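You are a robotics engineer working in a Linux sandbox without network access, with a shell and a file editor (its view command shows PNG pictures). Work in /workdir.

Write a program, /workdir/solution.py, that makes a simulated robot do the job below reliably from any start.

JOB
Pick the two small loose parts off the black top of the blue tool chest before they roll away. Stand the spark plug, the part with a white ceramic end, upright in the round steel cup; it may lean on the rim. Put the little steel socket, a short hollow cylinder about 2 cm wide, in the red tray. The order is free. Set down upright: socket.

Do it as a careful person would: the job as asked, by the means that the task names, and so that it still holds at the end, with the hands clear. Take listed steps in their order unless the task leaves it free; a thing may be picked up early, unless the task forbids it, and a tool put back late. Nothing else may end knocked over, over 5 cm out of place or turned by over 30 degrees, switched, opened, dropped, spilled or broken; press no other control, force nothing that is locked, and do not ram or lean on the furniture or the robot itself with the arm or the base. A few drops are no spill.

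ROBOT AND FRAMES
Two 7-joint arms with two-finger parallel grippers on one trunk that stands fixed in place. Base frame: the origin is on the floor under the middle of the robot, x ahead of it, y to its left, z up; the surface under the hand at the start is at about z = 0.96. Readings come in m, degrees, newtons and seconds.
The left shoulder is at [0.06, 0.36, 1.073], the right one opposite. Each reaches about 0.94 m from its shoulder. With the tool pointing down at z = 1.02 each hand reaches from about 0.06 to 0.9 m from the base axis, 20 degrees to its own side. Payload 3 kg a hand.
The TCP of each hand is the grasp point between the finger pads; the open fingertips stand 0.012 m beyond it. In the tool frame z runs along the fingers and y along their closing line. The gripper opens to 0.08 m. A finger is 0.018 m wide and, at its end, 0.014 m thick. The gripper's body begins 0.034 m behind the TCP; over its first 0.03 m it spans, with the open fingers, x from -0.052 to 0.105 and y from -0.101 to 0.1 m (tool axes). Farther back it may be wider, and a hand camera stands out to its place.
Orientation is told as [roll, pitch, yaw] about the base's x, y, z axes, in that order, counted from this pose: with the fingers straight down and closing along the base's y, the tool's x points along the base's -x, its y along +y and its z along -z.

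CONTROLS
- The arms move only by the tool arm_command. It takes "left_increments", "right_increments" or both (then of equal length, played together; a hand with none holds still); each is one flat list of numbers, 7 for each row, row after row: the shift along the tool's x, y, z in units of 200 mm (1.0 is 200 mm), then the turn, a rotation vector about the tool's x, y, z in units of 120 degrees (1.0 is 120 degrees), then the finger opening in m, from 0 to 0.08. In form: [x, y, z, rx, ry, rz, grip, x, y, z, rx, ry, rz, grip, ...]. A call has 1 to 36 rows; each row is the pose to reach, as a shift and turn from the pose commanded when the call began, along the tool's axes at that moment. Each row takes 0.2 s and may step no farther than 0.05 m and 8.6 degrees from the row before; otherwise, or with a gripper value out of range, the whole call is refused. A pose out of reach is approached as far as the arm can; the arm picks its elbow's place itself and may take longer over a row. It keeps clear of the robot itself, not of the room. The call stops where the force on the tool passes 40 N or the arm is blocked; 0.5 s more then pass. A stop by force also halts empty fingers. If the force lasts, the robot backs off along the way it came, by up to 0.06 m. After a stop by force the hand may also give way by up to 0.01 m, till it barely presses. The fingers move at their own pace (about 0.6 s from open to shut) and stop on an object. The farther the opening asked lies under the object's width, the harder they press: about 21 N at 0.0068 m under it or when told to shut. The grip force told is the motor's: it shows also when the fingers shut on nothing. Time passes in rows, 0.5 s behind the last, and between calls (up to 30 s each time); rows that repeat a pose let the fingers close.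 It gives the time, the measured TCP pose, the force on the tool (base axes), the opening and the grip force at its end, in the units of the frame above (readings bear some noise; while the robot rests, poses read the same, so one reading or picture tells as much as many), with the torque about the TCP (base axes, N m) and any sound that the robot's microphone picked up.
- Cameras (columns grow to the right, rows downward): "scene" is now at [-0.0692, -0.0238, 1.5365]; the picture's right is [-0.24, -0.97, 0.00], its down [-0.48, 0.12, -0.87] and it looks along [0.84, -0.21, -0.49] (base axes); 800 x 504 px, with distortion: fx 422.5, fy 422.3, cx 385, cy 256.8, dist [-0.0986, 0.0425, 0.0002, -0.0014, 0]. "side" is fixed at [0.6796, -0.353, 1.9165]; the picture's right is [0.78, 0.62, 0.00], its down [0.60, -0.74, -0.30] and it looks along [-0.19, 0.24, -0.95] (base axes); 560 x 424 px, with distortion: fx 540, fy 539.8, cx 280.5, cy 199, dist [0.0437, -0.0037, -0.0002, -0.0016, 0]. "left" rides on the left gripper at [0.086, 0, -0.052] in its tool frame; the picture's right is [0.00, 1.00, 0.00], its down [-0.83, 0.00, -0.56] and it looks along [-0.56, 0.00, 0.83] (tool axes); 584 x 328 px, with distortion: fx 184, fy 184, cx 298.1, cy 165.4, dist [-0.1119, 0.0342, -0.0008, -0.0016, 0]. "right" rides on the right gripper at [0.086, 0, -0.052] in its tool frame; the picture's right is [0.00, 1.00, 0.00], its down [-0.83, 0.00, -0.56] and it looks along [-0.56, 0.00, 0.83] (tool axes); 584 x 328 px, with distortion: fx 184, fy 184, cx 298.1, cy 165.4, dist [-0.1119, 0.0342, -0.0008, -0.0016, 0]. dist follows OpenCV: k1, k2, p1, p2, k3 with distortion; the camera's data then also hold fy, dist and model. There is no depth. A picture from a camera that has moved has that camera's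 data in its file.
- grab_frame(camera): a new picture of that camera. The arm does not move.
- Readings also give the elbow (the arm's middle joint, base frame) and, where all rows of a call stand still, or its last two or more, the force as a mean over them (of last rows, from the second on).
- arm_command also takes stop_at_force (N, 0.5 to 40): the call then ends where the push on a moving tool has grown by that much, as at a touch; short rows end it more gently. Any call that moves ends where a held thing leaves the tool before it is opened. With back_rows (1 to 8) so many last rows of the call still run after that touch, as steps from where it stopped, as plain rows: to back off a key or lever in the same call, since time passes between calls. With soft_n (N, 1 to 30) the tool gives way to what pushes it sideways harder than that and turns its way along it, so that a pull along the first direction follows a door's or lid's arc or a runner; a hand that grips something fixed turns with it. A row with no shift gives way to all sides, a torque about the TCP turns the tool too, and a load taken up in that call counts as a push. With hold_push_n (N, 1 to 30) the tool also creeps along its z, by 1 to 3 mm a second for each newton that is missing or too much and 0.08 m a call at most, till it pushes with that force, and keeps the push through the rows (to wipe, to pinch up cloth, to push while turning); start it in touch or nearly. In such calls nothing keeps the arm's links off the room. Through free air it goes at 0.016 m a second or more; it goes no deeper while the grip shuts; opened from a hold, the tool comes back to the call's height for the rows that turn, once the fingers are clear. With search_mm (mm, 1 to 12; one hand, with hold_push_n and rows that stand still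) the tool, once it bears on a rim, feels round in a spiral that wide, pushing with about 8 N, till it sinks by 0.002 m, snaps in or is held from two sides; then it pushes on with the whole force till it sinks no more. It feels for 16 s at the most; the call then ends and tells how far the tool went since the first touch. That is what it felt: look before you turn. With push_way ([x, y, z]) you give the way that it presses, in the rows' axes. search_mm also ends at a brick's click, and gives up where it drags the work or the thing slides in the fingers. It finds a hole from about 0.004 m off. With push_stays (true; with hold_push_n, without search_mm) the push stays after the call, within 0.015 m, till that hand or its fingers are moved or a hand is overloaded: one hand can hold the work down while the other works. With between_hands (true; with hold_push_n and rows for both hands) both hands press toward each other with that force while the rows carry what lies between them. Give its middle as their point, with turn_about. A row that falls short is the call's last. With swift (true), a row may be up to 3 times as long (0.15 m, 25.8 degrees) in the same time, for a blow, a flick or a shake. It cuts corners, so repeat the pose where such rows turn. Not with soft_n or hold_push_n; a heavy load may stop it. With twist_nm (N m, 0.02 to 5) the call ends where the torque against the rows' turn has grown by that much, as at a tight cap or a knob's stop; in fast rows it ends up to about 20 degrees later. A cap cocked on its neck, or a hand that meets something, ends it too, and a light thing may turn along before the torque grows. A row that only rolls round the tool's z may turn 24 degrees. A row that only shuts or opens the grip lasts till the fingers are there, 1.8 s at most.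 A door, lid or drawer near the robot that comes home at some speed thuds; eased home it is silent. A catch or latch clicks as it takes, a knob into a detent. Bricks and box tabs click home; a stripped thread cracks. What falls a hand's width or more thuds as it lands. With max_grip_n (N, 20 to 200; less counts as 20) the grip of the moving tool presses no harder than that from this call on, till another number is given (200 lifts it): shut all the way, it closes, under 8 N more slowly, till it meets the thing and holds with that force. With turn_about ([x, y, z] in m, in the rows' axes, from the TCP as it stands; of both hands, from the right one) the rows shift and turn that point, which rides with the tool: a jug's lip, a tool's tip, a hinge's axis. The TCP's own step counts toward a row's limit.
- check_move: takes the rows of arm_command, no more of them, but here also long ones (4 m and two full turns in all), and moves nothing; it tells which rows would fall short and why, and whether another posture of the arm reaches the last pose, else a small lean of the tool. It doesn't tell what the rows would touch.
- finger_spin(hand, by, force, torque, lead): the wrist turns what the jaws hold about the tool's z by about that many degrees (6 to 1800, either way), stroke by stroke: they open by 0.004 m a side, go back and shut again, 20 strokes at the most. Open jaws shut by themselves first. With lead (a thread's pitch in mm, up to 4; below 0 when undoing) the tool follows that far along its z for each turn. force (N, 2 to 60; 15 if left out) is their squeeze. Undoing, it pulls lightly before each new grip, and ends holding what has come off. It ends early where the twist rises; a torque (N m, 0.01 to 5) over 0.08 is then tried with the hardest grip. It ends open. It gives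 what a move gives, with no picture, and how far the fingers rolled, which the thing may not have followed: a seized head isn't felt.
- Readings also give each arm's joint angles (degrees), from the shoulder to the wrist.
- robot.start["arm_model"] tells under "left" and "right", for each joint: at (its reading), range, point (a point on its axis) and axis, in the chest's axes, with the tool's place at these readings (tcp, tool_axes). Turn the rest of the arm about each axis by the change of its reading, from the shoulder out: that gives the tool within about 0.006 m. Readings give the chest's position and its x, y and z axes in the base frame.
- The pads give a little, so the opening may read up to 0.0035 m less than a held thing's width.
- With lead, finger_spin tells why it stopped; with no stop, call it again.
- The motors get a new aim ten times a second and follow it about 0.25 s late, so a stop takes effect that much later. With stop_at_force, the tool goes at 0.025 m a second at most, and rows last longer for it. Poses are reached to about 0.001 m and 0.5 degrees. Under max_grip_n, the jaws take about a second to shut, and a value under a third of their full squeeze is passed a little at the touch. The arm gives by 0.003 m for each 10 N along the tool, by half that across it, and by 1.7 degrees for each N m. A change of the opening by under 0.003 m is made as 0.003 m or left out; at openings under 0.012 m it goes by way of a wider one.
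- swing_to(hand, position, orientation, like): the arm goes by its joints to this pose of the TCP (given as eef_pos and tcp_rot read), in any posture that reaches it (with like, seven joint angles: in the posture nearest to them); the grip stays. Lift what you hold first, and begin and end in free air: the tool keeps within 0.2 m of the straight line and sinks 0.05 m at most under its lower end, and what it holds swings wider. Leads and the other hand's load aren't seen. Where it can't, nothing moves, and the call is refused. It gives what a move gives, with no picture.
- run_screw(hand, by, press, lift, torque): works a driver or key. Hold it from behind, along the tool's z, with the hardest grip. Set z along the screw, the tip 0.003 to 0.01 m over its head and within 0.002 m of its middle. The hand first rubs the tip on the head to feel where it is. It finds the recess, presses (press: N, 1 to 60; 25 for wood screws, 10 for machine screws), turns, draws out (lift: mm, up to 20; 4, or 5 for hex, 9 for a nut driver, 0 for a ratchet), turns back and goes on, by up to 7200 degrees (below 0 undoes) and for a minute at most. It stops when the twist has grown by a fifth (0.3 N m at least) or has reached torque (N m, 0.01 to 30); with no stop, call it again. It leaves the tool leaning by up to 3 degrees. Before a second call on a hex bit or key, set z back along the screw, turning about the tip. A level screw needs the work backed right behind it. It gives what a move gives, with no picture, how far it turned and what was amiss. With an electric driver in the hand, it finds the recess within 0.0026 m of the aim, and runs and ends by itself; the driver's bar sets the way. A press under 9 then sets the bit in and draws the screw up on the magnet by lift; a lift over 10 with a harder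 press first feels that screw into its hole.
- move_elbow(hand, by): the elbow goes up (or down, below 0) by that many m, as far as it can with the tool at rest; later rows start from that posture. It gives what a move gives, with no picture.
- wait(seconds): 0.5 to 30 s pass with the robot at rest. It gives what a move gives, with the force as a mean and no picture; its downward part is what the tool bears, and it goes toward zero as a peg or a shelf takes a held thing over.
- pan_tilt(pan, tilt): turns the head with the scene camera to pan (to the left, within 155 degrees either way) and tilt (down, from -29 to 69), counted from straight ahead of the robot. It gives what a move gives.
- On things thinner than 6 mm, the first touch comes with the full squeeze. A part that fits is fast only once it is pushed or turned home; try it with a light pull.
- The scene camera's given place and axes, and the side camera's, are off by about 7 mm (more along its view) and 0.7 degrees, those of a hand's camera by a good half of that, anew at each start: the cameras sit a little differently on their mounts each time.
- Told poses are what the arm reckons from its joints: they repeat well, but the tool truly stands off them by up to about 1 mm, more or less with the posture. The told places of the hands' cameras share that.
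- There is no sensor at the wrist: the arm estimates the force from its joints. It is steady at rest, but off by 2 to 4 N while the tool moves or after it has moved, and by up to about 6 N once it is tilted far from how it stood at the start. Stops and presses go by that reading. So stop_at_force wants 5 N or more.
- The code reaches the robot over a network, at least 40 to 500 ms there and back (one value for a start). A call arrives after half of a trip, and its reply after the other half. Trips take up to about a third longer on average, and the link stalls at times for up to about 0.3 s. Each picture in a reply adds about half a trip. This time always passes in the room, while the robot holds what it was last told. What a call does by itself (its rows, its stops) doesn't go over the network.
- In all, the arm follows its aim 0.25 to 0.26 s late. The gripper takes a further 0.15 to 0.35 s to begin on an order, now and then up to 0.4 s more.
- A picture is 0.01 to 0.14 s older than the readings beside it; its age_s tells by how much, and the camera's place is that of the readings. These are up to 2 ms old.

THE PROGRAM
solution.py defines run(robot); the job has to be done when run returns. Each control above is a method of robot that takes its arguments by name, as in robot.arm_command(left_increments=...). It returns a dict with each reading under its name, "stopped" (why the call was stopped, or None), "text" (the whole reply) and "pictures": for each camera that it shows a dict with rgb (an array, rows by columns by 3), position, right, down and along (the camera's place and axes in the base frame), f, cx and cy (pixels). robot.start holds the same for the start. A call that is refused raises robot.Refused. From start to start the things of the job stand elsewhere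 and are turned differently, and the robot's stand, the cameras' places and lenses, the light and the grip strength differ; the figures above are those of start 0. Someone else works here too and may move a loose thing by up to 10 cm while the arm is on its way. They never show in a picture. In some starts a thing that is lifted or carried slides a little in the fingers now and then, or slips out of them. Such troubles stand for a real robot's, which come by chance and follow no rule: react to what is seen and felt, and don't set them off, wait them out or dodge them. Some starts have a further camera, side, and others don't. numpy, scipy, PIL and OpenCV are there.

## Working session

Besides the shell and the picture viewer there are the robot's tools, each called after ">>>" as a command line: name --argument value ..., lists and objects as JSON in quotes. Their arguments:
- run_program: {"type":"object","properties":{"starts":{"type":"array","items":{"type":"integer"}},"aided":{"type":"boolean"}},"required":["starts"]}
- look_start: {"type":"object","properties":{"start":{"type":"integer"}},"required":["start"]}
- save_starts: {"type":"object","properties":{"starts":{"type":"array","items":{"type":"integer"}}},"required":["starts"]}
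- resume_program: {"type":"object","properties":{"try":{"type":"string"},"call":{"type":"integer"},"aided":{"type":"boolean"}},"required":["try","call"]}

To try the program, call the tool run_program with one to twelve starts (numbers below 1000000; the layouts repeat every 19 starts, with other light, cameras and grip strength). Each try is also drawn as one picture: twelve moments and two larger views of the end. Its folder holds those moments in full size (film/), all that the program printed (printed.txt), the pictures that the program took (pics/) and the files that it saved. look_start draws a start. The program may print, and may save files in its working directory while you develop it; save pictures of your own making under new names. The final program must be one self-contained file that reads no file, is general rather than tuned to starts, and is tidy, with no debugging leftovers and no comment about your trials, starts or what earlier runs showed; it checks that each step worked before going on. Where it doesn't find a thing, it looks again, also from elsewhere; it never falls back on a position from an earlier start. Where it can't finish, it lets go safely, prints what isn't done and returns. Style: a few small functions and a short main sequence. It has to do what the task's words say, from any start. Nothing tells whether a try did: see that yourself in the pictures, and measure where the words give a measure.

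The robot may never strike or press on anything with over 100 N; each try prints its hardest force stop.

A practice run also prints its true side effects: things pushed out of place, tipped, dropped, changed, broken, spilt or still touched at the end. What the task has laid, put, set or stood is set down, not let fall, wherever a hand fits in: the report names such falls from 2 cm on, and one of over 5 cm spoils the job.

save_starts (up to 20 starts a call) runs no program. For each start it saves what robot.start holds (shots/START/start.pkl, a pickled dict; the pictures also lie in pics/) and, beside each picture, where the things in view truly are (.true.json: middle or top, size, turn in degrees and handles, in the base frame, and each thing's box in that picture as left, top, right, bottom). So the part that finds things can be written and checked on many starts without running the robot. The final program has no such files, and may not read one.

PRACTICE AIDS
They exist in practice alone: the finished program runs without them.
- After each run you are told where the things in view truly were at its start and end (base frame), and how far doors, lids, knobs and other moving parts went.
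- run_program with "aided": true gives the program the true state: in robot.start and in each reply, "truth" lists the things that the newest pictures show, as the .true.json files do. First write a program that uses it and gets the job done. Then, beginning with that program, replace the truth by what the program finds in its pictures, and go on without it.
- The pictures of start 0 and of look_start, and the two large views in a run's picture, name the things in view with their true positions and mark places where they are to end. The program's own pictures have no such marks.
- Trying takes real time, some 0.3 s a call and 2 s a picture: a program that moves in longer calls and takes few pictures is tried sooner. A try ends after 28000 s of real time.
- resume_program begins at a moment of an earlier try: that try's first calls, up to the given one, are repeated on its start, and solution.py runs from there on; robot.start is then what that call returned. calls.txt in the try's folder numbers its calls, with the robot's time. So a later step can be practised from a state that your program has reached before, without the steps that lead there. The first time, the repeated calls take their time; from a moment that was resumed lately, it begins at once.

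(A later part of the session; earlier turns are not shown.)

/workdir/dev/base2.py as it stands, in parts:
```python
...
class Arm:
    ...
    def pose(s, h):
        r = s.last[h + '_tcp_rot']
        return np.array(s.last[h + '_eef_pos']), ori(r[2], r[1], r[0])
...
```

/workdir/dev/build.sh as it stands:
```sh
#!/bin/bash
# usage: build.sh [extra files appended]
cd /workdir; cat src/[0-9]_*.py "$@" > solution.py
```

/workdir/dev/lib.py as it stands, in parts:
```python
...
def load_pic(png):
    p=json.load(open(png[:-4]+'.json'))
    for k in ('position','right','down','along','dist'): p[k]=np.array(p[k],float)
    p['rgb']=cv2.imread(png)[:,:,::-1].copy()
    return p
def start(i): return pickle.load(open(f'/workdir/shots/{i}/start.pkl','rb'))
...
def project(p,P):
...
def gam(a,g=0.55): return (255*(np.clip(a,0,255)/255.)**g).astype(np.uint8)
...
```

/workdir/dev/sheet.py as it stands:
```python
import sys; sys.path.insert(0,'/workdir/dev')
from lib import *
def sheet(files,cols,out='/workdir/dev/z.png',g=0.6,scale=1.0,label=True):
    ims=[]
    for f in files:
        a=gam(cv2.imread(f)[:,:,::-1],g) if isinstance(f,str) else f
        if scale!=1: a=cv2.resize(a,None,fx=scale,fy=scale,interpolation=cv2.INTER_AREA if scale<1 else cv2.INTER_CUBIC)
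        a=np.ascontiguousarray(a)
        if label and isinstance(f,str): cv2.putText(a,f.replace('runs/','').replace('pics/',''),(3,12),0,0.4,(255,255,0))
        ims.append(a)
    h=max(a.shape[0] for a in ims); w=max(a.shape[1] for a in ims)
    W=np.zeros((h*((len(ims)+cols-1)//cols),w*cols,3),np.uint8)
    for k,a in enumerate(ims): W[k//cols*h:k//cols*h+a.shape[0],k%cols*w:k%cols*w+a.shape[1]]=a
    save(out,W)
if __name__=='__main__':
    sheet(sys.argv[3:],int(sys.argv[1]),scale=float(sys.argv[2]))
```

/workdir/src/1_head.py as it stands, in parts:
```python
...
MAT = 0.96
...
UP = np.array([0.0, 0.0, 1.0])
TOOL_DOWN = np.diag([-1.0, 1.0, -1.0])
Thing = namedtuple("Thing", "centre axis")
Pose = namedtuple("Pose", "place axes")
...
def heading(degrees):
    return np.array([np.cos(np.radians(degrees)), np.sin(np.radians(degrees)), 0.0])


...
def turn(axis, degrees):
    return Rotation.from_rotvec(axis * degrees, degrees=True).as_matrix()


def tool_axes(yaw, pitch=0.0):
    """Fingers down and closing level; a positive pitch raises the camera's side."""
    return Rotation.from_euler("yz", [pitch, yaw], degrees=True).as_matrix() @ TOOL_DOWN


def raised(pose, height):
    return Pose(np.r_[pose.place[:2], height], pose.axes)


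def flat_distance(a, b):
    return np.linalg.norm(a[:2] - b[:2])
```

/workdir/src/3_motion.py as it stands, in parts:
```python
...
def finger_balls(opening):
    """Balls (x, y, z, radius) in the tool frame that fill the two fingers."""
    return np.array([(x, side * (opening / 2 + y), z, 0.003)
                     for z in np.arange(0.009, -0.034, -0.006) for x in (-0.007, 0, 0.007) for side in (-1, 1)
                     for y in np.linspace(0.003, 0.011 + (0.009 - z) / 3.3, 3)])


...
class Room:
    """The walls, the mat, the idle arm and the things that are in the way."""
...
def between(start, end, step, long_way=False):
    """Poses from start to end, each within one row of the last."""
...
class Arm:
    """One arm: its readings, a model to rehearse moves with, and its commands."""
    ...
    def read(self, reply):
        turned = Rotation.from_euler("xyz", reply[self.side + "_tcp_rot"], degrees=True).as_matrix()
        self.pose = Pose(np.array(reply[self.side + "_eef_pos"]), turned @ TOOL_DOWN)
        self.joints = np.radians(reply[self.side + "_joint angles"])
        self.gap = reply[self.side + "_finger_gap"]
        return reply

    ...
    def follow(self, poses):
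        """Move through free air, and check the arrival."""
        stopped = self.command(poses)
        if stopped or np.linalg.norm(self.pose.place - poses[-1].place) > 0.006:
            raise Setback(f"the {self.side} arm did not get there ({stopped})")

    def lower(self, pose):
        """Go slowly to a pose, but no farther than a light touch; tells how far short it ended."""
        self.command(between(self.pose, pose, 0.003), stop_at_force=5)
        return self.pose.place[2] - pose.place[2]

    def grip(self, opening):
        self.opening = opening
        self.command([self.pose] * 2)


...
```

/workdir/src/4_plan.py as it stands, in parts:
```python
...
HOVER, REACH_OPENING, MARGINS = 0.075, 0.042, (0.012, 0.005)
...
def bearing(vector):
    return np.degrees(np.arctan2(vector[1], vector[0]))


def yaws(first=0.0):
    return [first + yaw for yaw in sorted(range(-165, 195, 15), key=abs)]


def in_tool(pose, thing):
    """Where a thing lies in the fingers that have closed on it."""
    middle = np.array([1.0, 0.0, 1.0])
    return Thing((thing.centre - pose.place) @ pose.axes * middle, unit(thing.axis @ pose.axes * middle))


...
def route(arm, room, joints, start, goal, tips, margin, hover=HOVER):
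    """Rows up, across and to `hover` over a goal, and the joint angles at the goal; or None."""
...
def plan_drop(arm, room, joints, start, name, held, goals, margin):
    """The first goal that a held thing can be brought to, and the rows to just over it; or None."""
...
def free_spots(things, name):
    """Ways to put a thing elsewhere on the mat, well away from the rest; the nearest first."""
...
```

View /workdir/dev/z.png

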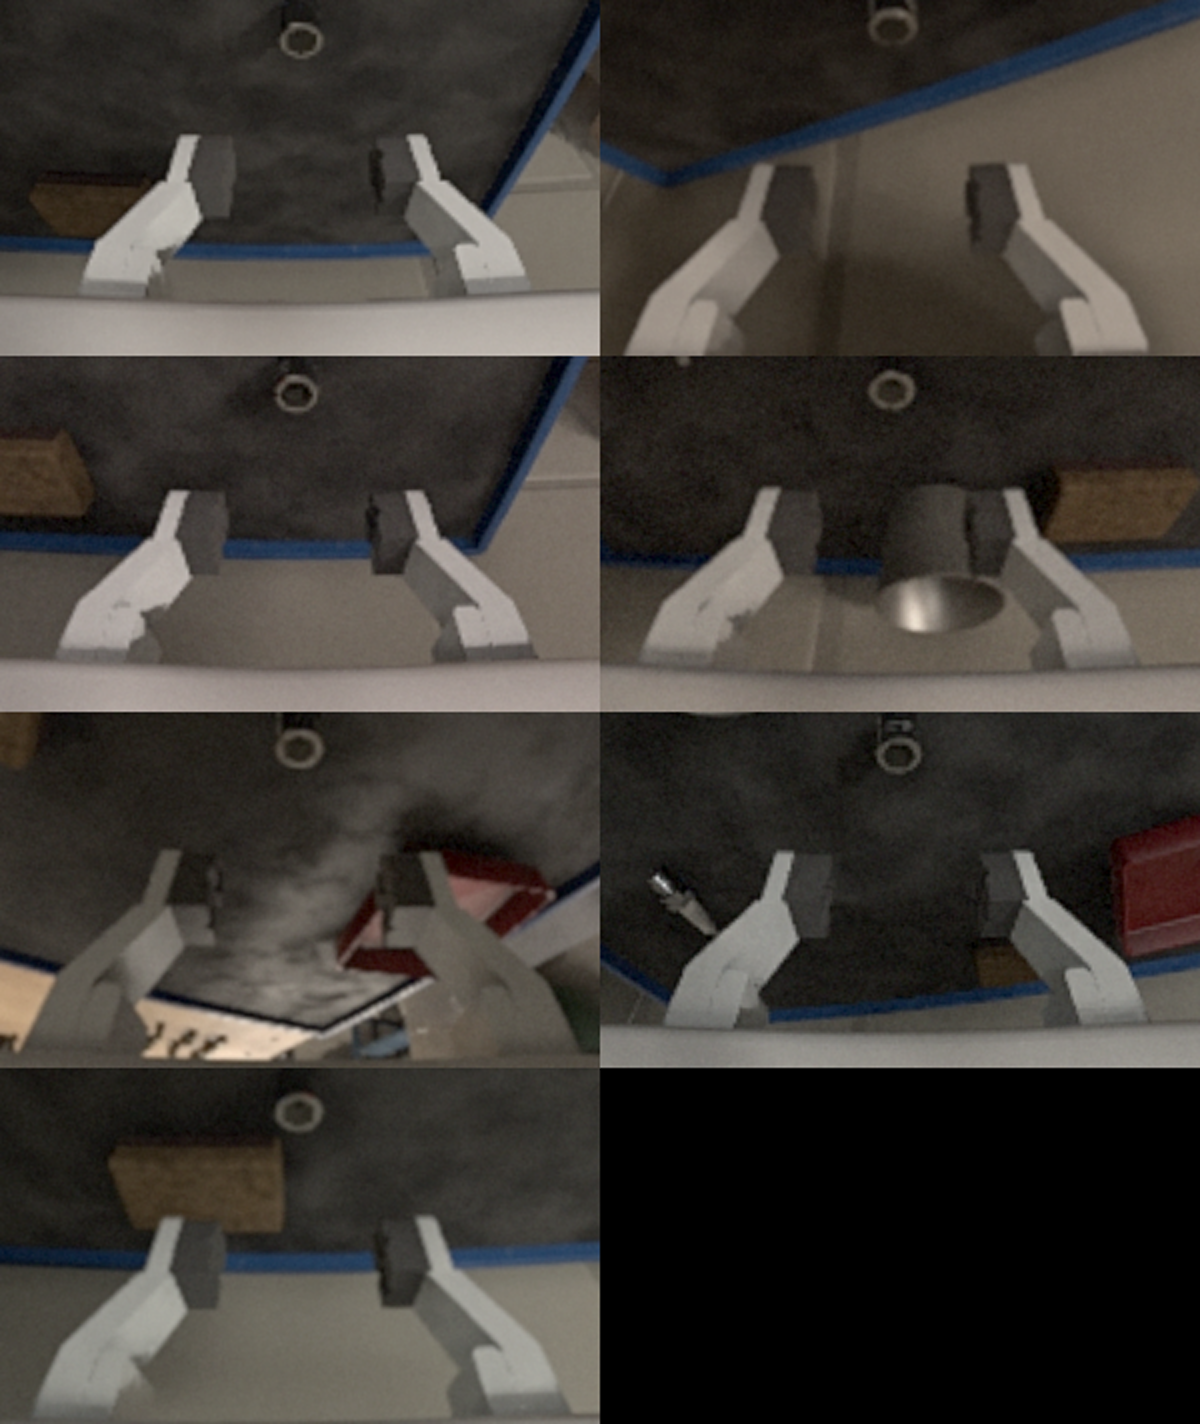

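```bash
cd /workdir
python3 - <<'E'
import sys; sys.path.insert(0,'dev')
from lib import *
from sheet import sheet
out=[]
for i in range(19):
    p=load_pic(f'shots/{i}/pics/000_right.png'); out.append(gam(p['rgb'][195:328,150:450],.7))
    print(i,p['rgb'].shape,round(p['f']),round(p['cx']),round(p['cy']),end=' | ')
sheet(out,4)
E
```

```text
0 (328, 584, 3) 184 298 165 | 1 (328, 584, 3) 184 298 165 | 2 (328, 584, 3) 184 298 165 | 3 (328, 584, 3) 184 298 165 | 4 (328, 584, 3) 184 298 165 | 5 (328, 584, 3) 184 298 165 | 6 (328, 584, 3) 184 298 165 | 7 (328, 584, 3) 184 298 165 | 8 (328, 584, 3) 184 298 165 | 9 (328, 584, 3) 184 298 165 | 10 (328, 584, 3) 184 298 165 | 11 (328, 584, 3) 184 298 165 | 12 (328, 584, 3) 184 298 165 | 13 (328, 584, 3) 184 298 165 | 14 (328, 584, 3) 184 298 165 | 15 (328, 584, 3) 184 298 165 | 16 (328, 584, 3) 184 298 165 | 17 (328, 584, 3) 184 298 165 | 18 (328, 584, 3) 184 298 165 | 
```

View /workdir/dev/z.png

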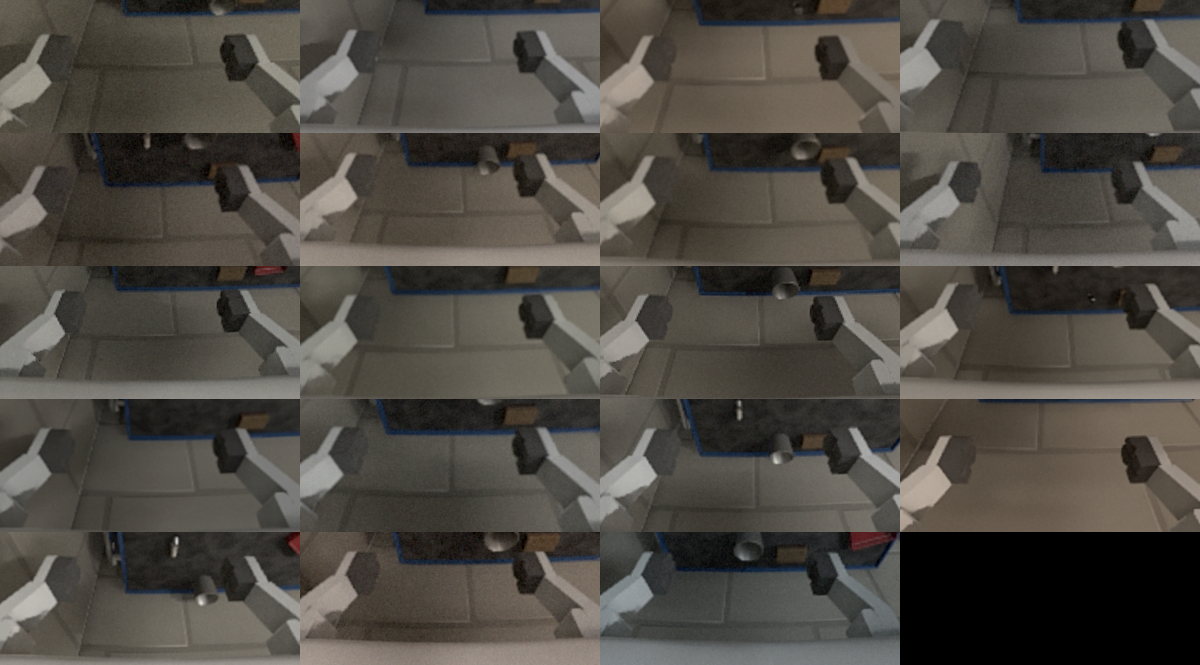

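```bash
cd /workdir && mkdir -p old && mv src/5_job.py old/5_job_aided.py && cat > dev/gather.py <<'E'


import json
def log(*a): print(*a, file=open("log.txt", "a"))
PARKED = {"left": Pose(np.array([0.45, 0.40, 1.28]), TOOL_DOWN), "right": Pose(np.array([0.45, -0.39, 1.28]), TOOL_DOWN)}

class Cell:
    def __init__(self, robot):
        self.robot, self.arms, self.things = robot, [Arm(robot, "left"), Arm(robot, "right")], {}
        self.n = 0
    def room(self, arm, ignore=None):
        return Room(self.things, self.arms[arm is self.arms[0]], ignore)
    def take(self, truth):
        for t in truth:
            for n in ("plug", "socket", "cup", "tray"):
                if n in t["name"]:
                    axis = heading(t["yaw"]) if n == "tray" else turn(heading(t["yaw"]), t["tilt"]) @ UP
                    self.things[n] = Thing(np.array(t["centre"]), axis)
    def look(self, arm, tag, camera=None, **extra):
        camera = camera or arm.side
        r = self.robot.grab_frame(camera=camera)
        self.take(r["truth"]); p = dict(r["pictures"][camera]); self.n += 1
        cv2.imwrite(f"d{self.n:02d}.png", p.pop("rgb")[:, :, ::-1])
        p.update(tag=tag, camera=camera, tcp=arm.pose.place, axes=arm.pose.axes, gap=arm.gap, things={k: [v.centre, v.axis] for k, v in self.things.items()},
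                 truth=[t for t in r["truth"] if "drawer" not in t["name"]], **extra)
        json.dump(p, open(f"d{self.n:02d}.json", "w"), default=lambda a: np.asarray(a).tolist())
    def go(self, arm, pose):
        way = route(arm, self.room(arm), arm.joints, arm.pose, pose, finger_balls(arm.opening), 0.008, hover=0)
        if way: arm.follow(way[0])
        return bool(way)
    def park(self, arm):
        ok = self.go(arm, PARKED[arm.side]); log("park", arm.side, ok, np.degrees(arm.joints).round())
        return ok
    def survey(self, tag):
        c = self.things["chest"].centre
        for arm, dy in zip(self.arms, (0.16, -0.16)):
            arm.opening = 0.08
            for dx in (-0.14, 0.06):
                if self.go(arm, Pose(np.r_[c[0] + dx, c[1] + dy, MAT + 0.16], TOOL_DOWN)): self.look(arm, tag)
                else: log("no station", arm.side, dx)
            self.park(arm)
        self.look(arm, tag + "_scene", "scene")

def gather(robot):
    cell = Cell(robot); cell.take(robot.start["truth"])
    p = cell.things["plug"].centre
    rng = np.random.default_rng(int(1e4 * robot.start["left_eef_pos"][0]))
    cell.things["chest"] = Thing(np.r_[p[0], p[1] + 0.2, MAT], heading(0))
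    cell.things["block"] = Thing(p + [0.139, 0.23, 0], heading(90))
    cell.park(cell.arms[1]); cell.park(cell.arms[0])
    cell.survey("survey")
    def near(name): return min(cell.arms, key=lambda a: flat_distance(a.points[0], cell.things[name].centre))
    def view(arm, name, h, yaw, pitch, tag, **extra):
        if cell.go(arm, Pose(np.r_[cell.things[name].centre[:2], MAT + h], tool_axes(yaw, pitch))): cell.look(arm, tag, **extra)
    for arm in cell.arms:
        arm.opening = REACH_OPENING
        for yaw in (0, 70, -70): view(arm, "socket", 0.096, yaw, 0, "socket_hover")
        view(arm, "cup", 0.14, 0, 0, "cup_hover")
        if arm.side == "right":
            view(arm, "plug", 0.09, 0, 0, "plug_hover"); view(arm, "plug", 0.09, 0, 40, "plug_hover")
        cell.park(arm)
    # lay the socket down
    arm = near("socket"); s = cell.things["socket"]
    for grasp in [Pose(s.centre + UP * 0.009, tool_axes(y, -25)) for y in yaws()]:
        way = route(arm, cell.room(arm, "socket"), arm.joints, arm.pose, grasp, finger_balls(REACH_OPENING), 0.005)
        if way: break
    else:
        return log("no grasp")
    arm.follow(way[0]); cell.look(arm, "socket_tilted")
    arm.follow(between(arm.pose, raised(grasp, grasp.place[2] + 0.025), 0.015)); cell.look(arm, "socket_low")
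    arm.lower(grasp); arm.grip(0.0); cell.look(arm, "socket_held")
    held = in_tool(grasp, s); yaw0 = None
    spots = free_spots(cell.things, "socket")[:12]
    goals = [Pose(np.r_[spots[k].centre[:2], MAT + 0.019], tool_axes(y, 45)) for k, y in zip(rng.integers(0, len(spots), 60), rng.uniform(-120, 120, 60))]
    plan = plan_drop(arm, cell.room(arm, "socket"), arm.joints, arm.pose, "socket", held, goals, 0.008)
    if not plan: return log("no drop")
    goal, rows = plan
    try:
        arm.follow(rows); arm.follow(between(arm.pose, raised(goal, goal.place[2] + 0.015), 0.015)); arm.lower(goal)
        arm.grip(0.04); arm.follow(between(arm.pose, raised(goal, goal.place[2] + HOVER), 0.015))
        yaw0 = bearing(goal.axes @ held.axis)
    except Setback as e:
        log("slip", e); arm.grip(0.04)
    cell.look(arm, "lying_after", yaw0=yaw0)
    log("before elbow", np.degrees(arm.joints).round())
    r = arm.read(robot.move_elbow(hand=arm.side, by=0.1)); log("after elbow", np.degrees(arm.joints).round(), r["text"][:300])
    cell.park(arm)
    cell.survey("lying_survey")
    arm = near("socket"); arm.opening = REACH_OPENING
    for dyaw in (0, 45, 90, 135, 180, -45, -90, -135):
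        view(arm, "socket", 0.085, (yaw0 or 0) + dyaw, 0, "lying_hover", yaw0=yaw0)
        if dyaw in (0, 180):
            view(arm, "socket", 0.045, (yaw0 or 0) + dyaw, 0, "lying_low", yaw0=yaw0)
            view(arm, "socket", 0.085, (yaw0 or 0) + dyaw, 40, "lying_tilted", yaw0=yaw0)
    cell.park(arm)

def run(robot):
    try:
        gather(robot)
    except (Setback, robot.Refused) as e:
        print("ended:", e)
E
dev/build.sh dev/gather.py && python3 -c "import solution"
```

```text
(no output)
```

>>> run_program --starts '[20,21,22,23]' --aided true

```text
start 20: the program ran to its end; ended at 195 s after 82 calls; force stops 0; side effects: socket tipped; picture: runs/009_start20/film.png
truly, at the start (base frame, m): spark plug middle [0.669, -0.35, 0.969], turned 90.0 degrees; steel cup middle [0.711, -0.237, 0.99], turned 98.0 degrees; three-eighths drive socket middle [0.639, 0.03, 0.974], turned 60.0 degrees; red tray middle [0.512, -0.008, 0.971], turned 87.0 degrees; top tool chest drawer middle [0.569, -0.15, 0.872], slid to 0.0 (shut 0.0, open 0.375)
truly, at the end (base frame, m): spark plug middle [0.669, -0.35, 0.969], turned 90.0 degrees; steel cup middle [0.711, -0.237, 0.99], turned 98.0 degrees; three-eighths drive socket middle [0.66, 0.048, 0.968], turned 159.0 degrees; red tray middle [0.512, -0.008, 0.971], turned 87.0 degrees; cam bearing cap middle [0.43, 0.58, 0.891], turned 75.0 degrees; cam bearing cap middle [0.485, 0.58, 0.891], turned 89.0 degrees; cam bearing cap middle [0.54, 0.58, 0.891], turned 103.0 degrees
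truly, parts that move: top tool chest drawer slides from 0 (shut) to 375 (open) mm: 0 at the start, 0 to 0 on the way, 0 at the end; second tool chest drawer slides from 0 (shut) to 375 (open) mm: 0 at the start, 0 to 0 on the way, 0 at the end; third tool chest drawer slides from 0 (shut) to 375 (open) mm: 0 at the start, 0 to 0 on the way, 0 at the end; fourth tool chest drawer slides from 0 (shut) to 375 (open) mm: 0 at the start, 0 to 0 on the way, 0 at the end

start 21: the program ran to its end; ended at 151 s after 68 calls; force stops 0; side effects: socket tipped; picture: runs/009_start21/film.png
truly, at the start (base frame, m): spark plug middle [0.669, -0.3, 0.969], turned 90.0 degrees; steel cup middle [0.696, -0.161, 0.99], turned 164.0 degrees; three-eighths drive socket middle [0.815, -0.164, 0.974], turned 168.0 degrees; red tray middle [0.566, 0.127, 0.971], turned -5.0 degrees; top tool chest drawer middle [0.569, -0.1, 0.872], slid to 0.0 (shut 0.0, open 0.375)
truly, at the end (base frame, m): spark plug middle [0.669, -0.3, 0.969], turned 90.0 degrees; steel cup middle [0.696, -0.161, 0.99], turned 164.0 degrees; three-eighths drive socket middle [0.605, -0.222, 0.968], turned -24.0 degrees; red tray middle [0.566, 0.127, 0.971], turned -5.0 degrees
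truly, parts that move: top tool chest drawer slides from 0 (shut) to 375 (open) mm: 0 at the start, 0 to 0 on the way, 0 at the end; second tool chest drawer slides from 0 (shut) to 375 (open) mm: 0 at the start, 0 to 0 on the way, 0 at the end; third tool chest drawer slides from 0 (shut) to 375 (open) mm: 0 at the start, 0 to 0 on the way, 0 at the end; fourth tool chest drawer slides from 0 (shut) to 375 (open) mm: 0 at the start, 0 to 0 on the way, 0 at the end

start 22: the program ran to its end; ended at 169 s after 74 calls; force stops 0; side effects: socket tipped; picture: runs/009_start22/film.png
truly, at the start (base frame, m): spark plug middle [0.669, -0.3, 0.969], turned 90.0 degrees; steel cup middle [0.499, -0.151, 0.99], turned 174.0 degrees; three-eighths drive socket middle [0.738, 0.101, 0.974], turned -33.0 degrees; red tray middle [0.615, -0.087, 0.971], turned 81.0 degrees
truly, at the end (base frame, m): spark plug middle [0.669, -0.3, 0.969], turned 90.0 degrees; steel cup middle [0.499, -0.151, 0.99], turned 174.0 degrees; three-eighths drive socket middle [0.674, 0.052, 0.969], turned 152.0 degrees; red tray middle [0.615, -0.087, 0.971], turned 81.0 degrees
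truly, parts that move: top tool chest drawer slides from 0 (shut) to 375 (open) mm: 0 at the start, 0 to 0 on the way, 0 at the end; second tool chest drawer slides from 0 (shut) to 375 (open) mm: 0 at the start, 0 to 0 on the way, 0 at the end; third tool chest drawer slides from 0 (shut) to 375 (open) mm: 0 at the start, 0 to 0 on the way, 0 at the end

start 23: the program ran to its end; ended at 171 s after 81 calls; force stops 0; side effects: socket tipped; picture: runs/009_start23/film.png
truly, at the start (base frame, m): spark plug middle [0.669, -0.3, 0.969], turned 90.0 degrees; steel cup middle [0.619, -0.182, 0.99], turned 55.0 degrees; three-eighths drive socket middle [0.509, -0.241, 0.974], turned 39.0 degrees; red tray middle [0.646, 0.145, 0.971], turned -144.0 degrees
truly, at the end (base frame, m): spark plug middle [0.669, -0.3, 0.969], turned 90.0 degrees; steel cup middle [0.619, -0.182, 0.99], turned 55.0 degrees; three-eighths drive socket middle [0.502, -0.303, 0.968], turned 171.0 degrees; red tray middle [0.646, 0.145, 0.971], turned -144.0 degrees
truly, parts that move: top tool chest drawer slides from 0 (shut) to 375 (open) mm: 0 at the start, 0 to 0 on the way, 0 at the end; second tool chest drawer slides from 0 (shut) to 375 (open) mm: 0 at the start, 0 to 0 on the way, 0 at the end; third tool chest drawer slides from 0 (shut) to 375 (open) mm: 0 at the start, 0 to 0 on the way, 0 at the end; fourth tool chest drawer slides from 0 (shut) to 375 (open) mm: 0 at the start, 0 to 0 on the way, 0 at the end
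```

```bash
cd /workdir && for s in 20 21 22 23; do echo == $s; cut -c1-420 runs/009_start$s/log.txt; done; cat >> dev/lib.py <<'E'
def data(run,tag=None):
    out=[]
    for f in sorted(glob.glob(f'/workdir/runs/{run}/d[0-9]*.png')):
        j=json.load(open(f[:-4]+'.json'))
        if tag is None or j['tag'] in tag.split(','):
            p=load_pic(f); p['file']=f; p['tcp']=np.array(p['tcp']); p['axes']=np.array(p['axes']); out.append(p)
    return out
E
python3 - <<'E'
import sys; sys.path.insert(0,'dev')
from lib import *
from sheet import sheet
d=data('009_start20','survey')+data('009_start21','lying_survey')
sheet([p['file'] for p in d],2)
E
```

```text
== 20
park right True [ -3. -28.  -1. 116.  -0.  92.  -4.]
park left True [  9. -29. -11. 116.  -5.  92.  -0.]
park left True [  4. -29.  -7. 116.  -3.  92.  -2.]
park right True [ -4. -28.  -0. 116.  -0.  92.  -4.]
park left True [ -9. -28.   2. 116.   1.  92.  -7.]
park right True [-12. -28.   5. 116.   3.  92.  -7.]
before elbow [-10.  38.  36.  80.  23.  79.  72.]
after elbow [-4. 36. 27. 79. 29. 81. 69.] t: 111.6
left_eef_pos: [0.6691, 0.0502, 1.0544]
left_tcp_rot: [0.1, 44.9, 57.1]
left_wrist_force: [0.7, 0.6, -0.6]
left_wrist_torque: [-0.33, 0.17, 0.15]
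left_finger_gap: 0.0398
left_grip_force: 0.1
left_joint angles: [-3.7, 35.7, 26.8, 79.2, 28.7, 80.9, 69.3]
left_elbow: [0.3059, 0.339, 1.2871]
lef
park left True [-18. -29.   9. 116.   4.  92. -10.]
park left False [ 14.  50.  34.  40. -26.  95.  35.]
park right True [-15. -29.   7. 116.   4.  92.  -9.]
park left True [-59. -38.  35. 115.  21.  97. -27.]
== 21
park right True [  2. -29.  -4. 116.  -2.  92.  -2.]
park left True [ 13. -29. -14. 116.  -7.  92.   1.]
park left True [  8. -28. -10. 116.  -5.  93.  -1.]
park right True [ -1. -29.  -2. 116.  -1.  92.  -3.]
park left True [  8. -29. -10. 116.  -5.  92.  -1.]
park right True [ -5. -28.   0. 116.   0.  92.  -5.]
before elbow [  1.  -6.   7. 135.  64.  43.  76.]
after elbow [  1.  -6.   7. 135.  64.  43.  76.] t: 75.2
left_eef_pos: [0.4504, 0.3995, 1.2807]
left_tcp_rot: [0.0, -0.2, 0.0]
left_wrist_force: [-0.2, 0.9, -1.9]
left_wrist_torque: [0.14, 0.12, -0.1]
left_finger_gap: 0.0421
left_grip_force: 0.0
left_joint angles: [8.5, -28.9, -10.3, 116.0, -4.9, 92.2, -0.8]
left_elbow: [-0.0181, 0.3869, 1.3889]
r
park right True [  1. -29.  -4. 116.  -2.  92.  -2.]
park left True [  1. -28.  -5. 116.  -2.  92.  -4.]
park right True [ -1. -28.  -2. 116.  -1.  92.  -4.]
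park right True [-31. -30.  19. 116.  10.  93. -14.]
== 22
park right True [  3. -29.  -6. 116.  -3.  92.  -2.]
park left True [ 17. -30. -16. 116.  -8.  93.   2.]
park left True [ 10. -29. -12. 116.  -6.  92.  -0.]
park right True [  1. -29.  -3. 116.  -2.  92.  -2.]
park left True [ 20. -30. -18. 116.  -9.  93.   4.]
park right True [ -5. -28.   0. 116.   0.  92.  -5.]
slip the left arm did not get there (stopped in row 11 (left hand): the held thing left the tool; the commanded pose is now the measured one)
before elbow [ 24.  20.  -5. 102.  15.  37.  41.]
after elbow [ 24.  20.  -5. 102.  15.  37.  41.] t: 88.6
left_eef_pos: [0.7287, 0.1127, 1.051]
left_tcp_rot: [-22.2, -7.8, 33.4]
left_wrist_force: [0.0, 0.6, 0.4]
left_wrist_torque: [-0.04, -0.01, 0.09]
left_finger_gap: 0.04
left_grip_force: 0.1
left_joint angles: [24.0, 19.8, -5.1, 102.1, 15.1, 36.7, 41.0]
left_elbow: [0.2312, 0.292, 1.3421]
left
park left True [ 14. -30. -14. 116.  -7.  92.   1.]
park left True [ 10. -29. -11. 116.  -5.  93.  -0.]
park right True [ -7. -29.   2. 116.   1.  92.  -5.]
park left True [-19. -29.   9. 116.   5.  92. -11.]
== 23
park right True [ -3. -28.  -1. 116.  -1.  92.  -4.]
park left True [ 12. -29. -13. 116.  -6.  93.   1.]
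park left True [  7. -29. -10. 117.  -5.  92.  -1.]
park right True [ -5. -28.   0. 116.   0.  92.  -4.]
park left True [ -9. -28.   2. 116.   1.  92.  -7.]
park right True [-15. -28.   7. 116.   3.  92.  -8.]
before elbow [-18.  -3.  41. 126. -36.  83. -47.]
after elbow [-18.  -3.  41. 126. -36.  83. -47.] t: 95.4
left_eef_pos: [0.449, 0.3995, 1.2827]
left_tcp_rot: [0.4, 0.0, 0.1]
left_wrist_force: [-0.6, -0.8, 2.0]
left_wrist_torque: [0.12, -0.1, -0.06]
left_finger_gap: 0.042
left_grip_force: 0.0
left_joint angles: [-8.8, -28.4, 2.3, 115.8, 0.7, 92.4, -6.7]
left_elbow: [-0.016, 0.3449, 1.3899]
right_
park right True [-32. -31.  20. 116.  10.  93. -15.]
park left True [-16. -29.   7. 116.   4.  92. -10.]
park right True [-37. -32.  23. 116.  12.  94. -17.]
park right True [-38. -32.  23. 116.  12.  94. -17.]
```

View /workdir/dev/z.png

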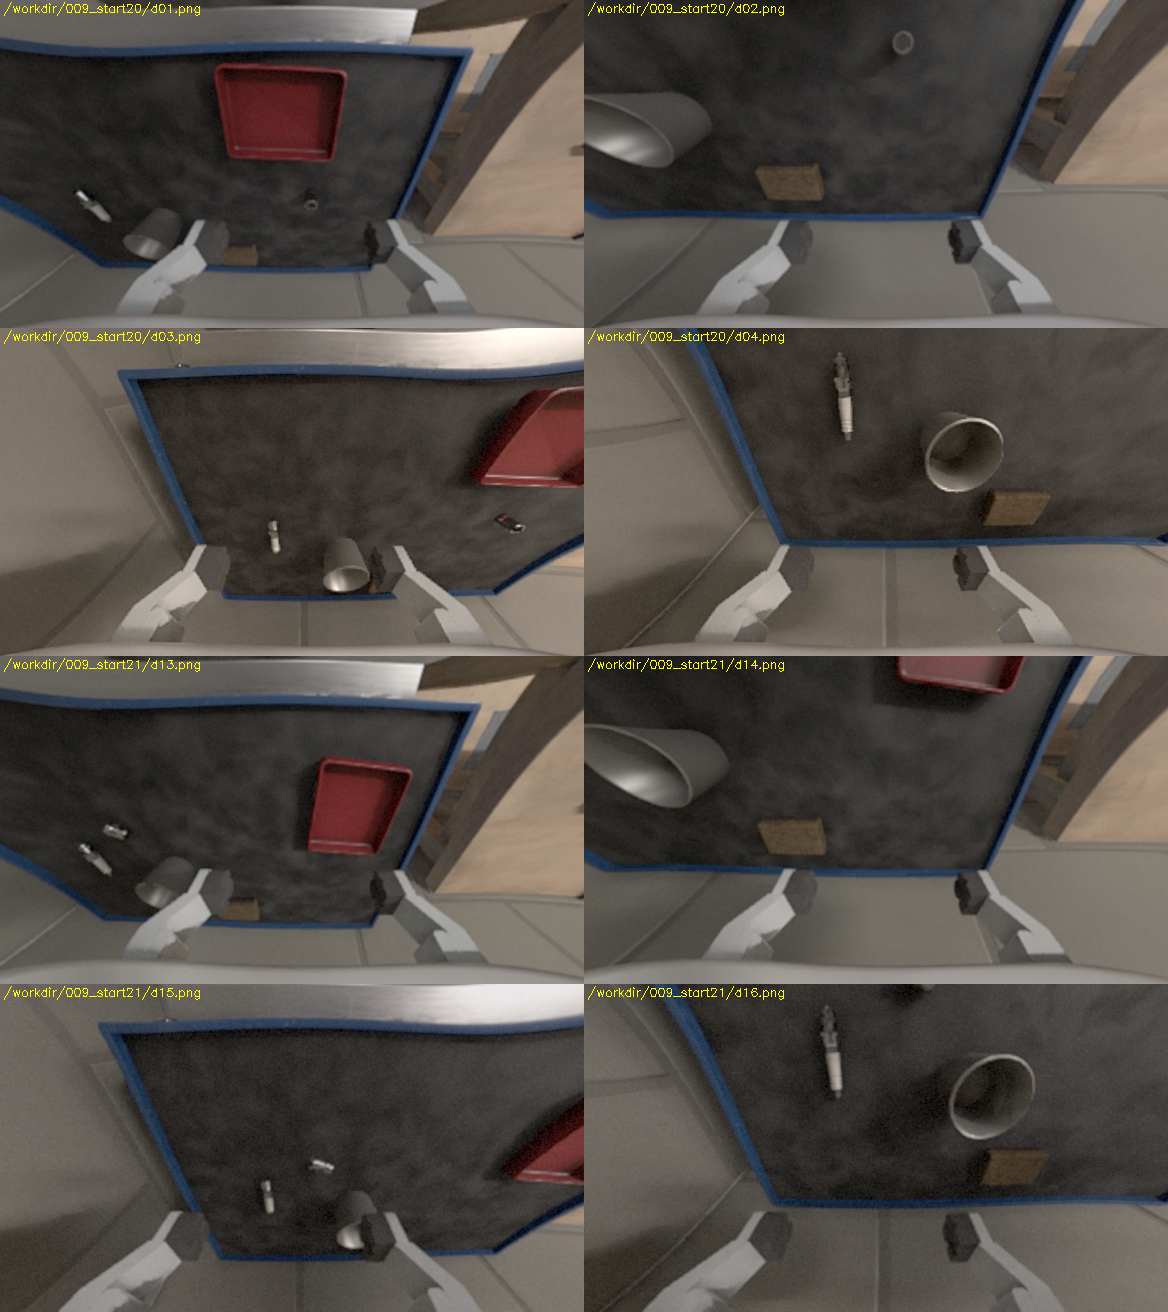

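```bash
cd /workdir && cat > dev/t.py <<'E'
import sys; sys.path.insert(0,'dev')
from lib import *
from sheet import sheet
out=[]
for run in sys.argv[1].split(','):
  for p in data(run,sys.argv[2]):
    c=np.array(p['things']['socket'][0]); uv=project(p,c); d=np.linalg.norm(c-p['position']); r=int(184*.028/d)
    a=cv2.getRectSubPix(p['rgb'],(2*r,2*r),tuple(map(float,uv))); a=gam(cv2.resize(a,(170,170),interpolation=cv2.INTER_CUBIC),.6)
    yaw=np.degrees(np.arctan2(-p['axes'][1,0],-p['axes'][0,0]))
    cv2.putText(a,f"{run[-2:]} {p['file'][-6:-4]} {p['tag'][6:9]} y{yaw:.0f} r{(yaw-(p.get('yaw0') or 0)+180)%360-180:.0f}",(2,10),0,.36,(255,255,0)); out.append(a)
sheet(out,7)
E
python3 dev/t.py 009_start20,009_start21,009_start22,009_start23 lying_hover,lying_low,lying_tilted,lying_after
```

```text
(no output)
```

View /workdir/dev/z.png

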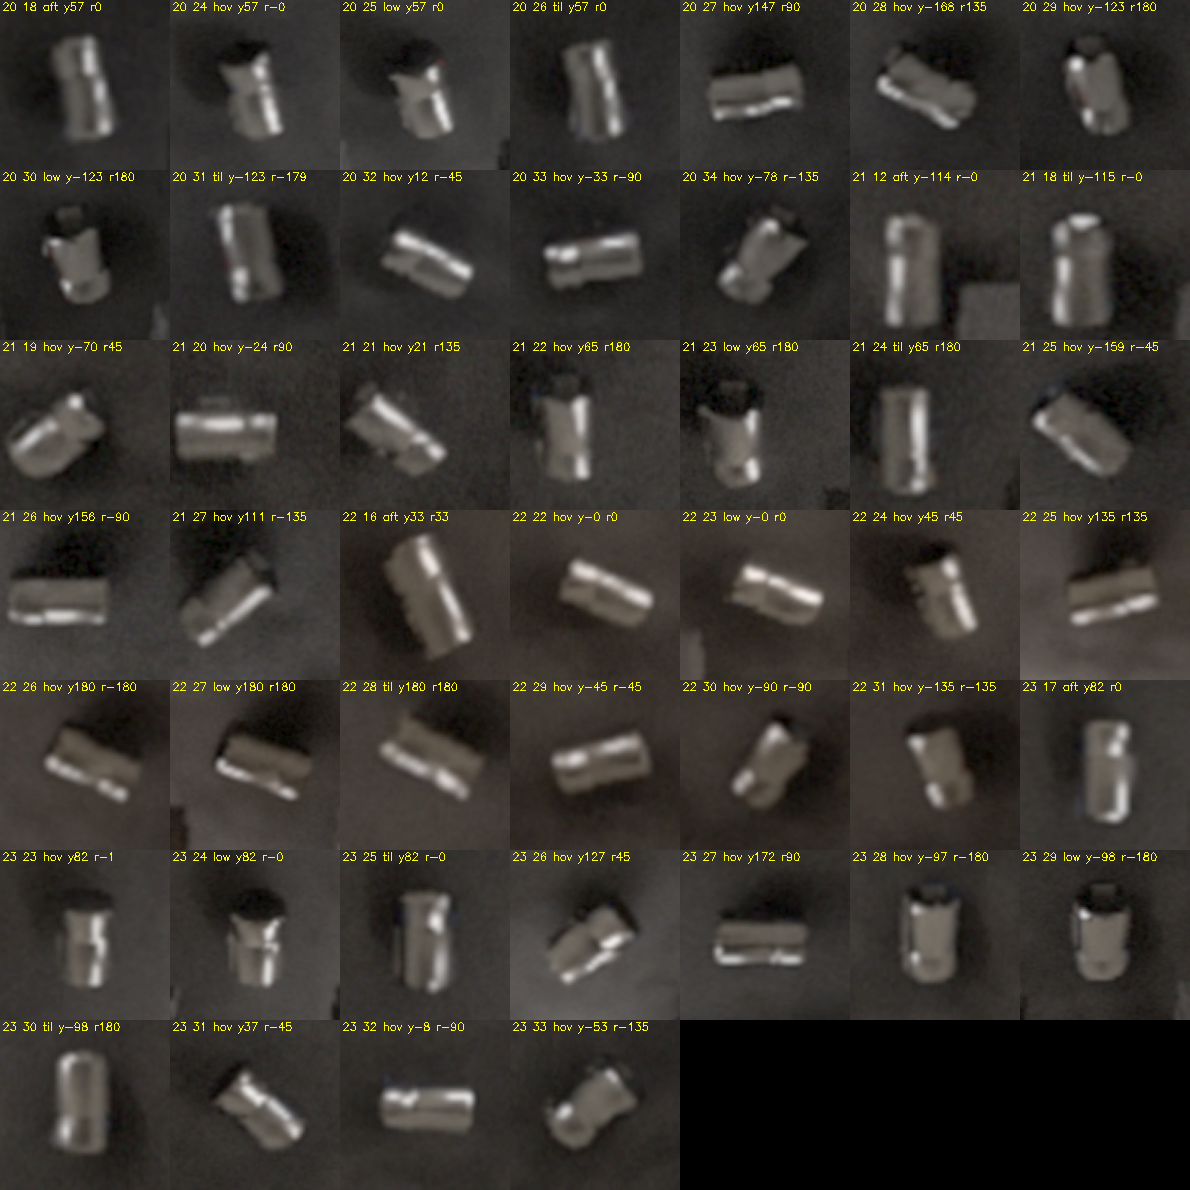

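```bash
cd /workdir
python3 - <<'E'
import sys; sys.path.insert(0,'dev')
from lib import *
from sheet import sheet
out=[]
for run in ('009_start20','009_start21','009_start22','009_start23'):
  for p in data(run,'survey')[::2]:
    # finger front plane in the tool frame
    Z,Y=np.meshgrid(np.arange(.024,-.036,-.0002),np.arange(-.072,.072,.0002),indexing='ij')
    P=p['tcp']+np.stack([0*Y+.009,Y,Z],-1)@p['axes'].T
    uv=project(p,P).astype(np.float32); a=gam(cv2.remap(p['rgb'],uv[...,0],uv[...,1],cv2.INTER_CUBIC),.7)
    a=np.hstack([a[:,:220],a[:,-220:]])
    a[::50,::4]=(255,255,0); a[::4,10::50]=(255,255,0)
    out.append(a)
    rgb=cv2.GaussianBlur(p['rgb'].astype(np.float32),(0,0),1.2)+4; ch=np.log(rgb[...,[0,2]]/rgb[...,[1]]); med=np.median(ch.reshape(-1,2),0); ch-=med
    pl=np.array(p['things']['plug'][0]); s=f"{run[-2:]} {p['camera'][0]} cast {med.round(2)}"
    for n,P in (('tray',np.array(p['things']['tray'][0])),('block',np.array(p['things']['block'][0])+[0,0,.01]),('rim',np.array([pl[0]-.226,p['tcp'][1],.973])),('mat',np.array([pl[0]-.2,p['tcp'][1],.96]))):
        u,v=project(p,P).round().astype(int)
        if 0<=u<584 and 0<=v<328: s+=f' {n} {ch[v,u].round(2)} {rgb[v,u].mean():.0f}'
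    print(s)
sheet(out,2)
E
```

```text
20 l cast [ 0.07 -0.06] tray [1.36 0.11] 29 block [ 0.19 -0.28] 33 rim [-0.52  0.56] 37 mat [ 0.92 -0.01] 10
20 r cast [ 0.12 -0.15] tray [0.99 0.07] 46 block [0.02 0.04] 25 rim [-0.38  0.51] 31 mat [ 0.01 -0.01] 22
21 l cast [ 0.06 -0.1 ] tray [1.28 0.08] 37 block [ 0.2  -0.27] 36 rim [-0.48  0.53] 33 mat [-0.    0.02] 26
21 r cast [ 0.08 -0.09] tray [1.03 0.07] 42 block [-0.01  0.01] 25 rim [-0.26  0.23] 9 mat [0.04 0.01] 19
22 l cast [ 0.16 -0.16] tray [1.42 0.06] 32 block [ 0.19 -0.3 ] 36 rim [-0.54  0.57] 38 mat [0.   0.03] 26
22 r cast [ 0.09 -0.14] tray [1.28 0.02] 29 block [-0.03 -0.01] 44 rim [-0.29  0.45] 11 mat [ 0.02 -0.02] 15
23 l cast [ 0.16 -0.15] tray [1.3  0.06] 38 block [ 0.21 -0.25] 34 rim [-0.23  0.41] 12 mat [-0.02  0.03] 26
23 r cast [ 0.09 -0.09] tray [1.13 0.08] 43 block [ 0.01 -0.  ] 20 rim [-0.47  0.53] 40 mat [0.03 0.03] 20
```

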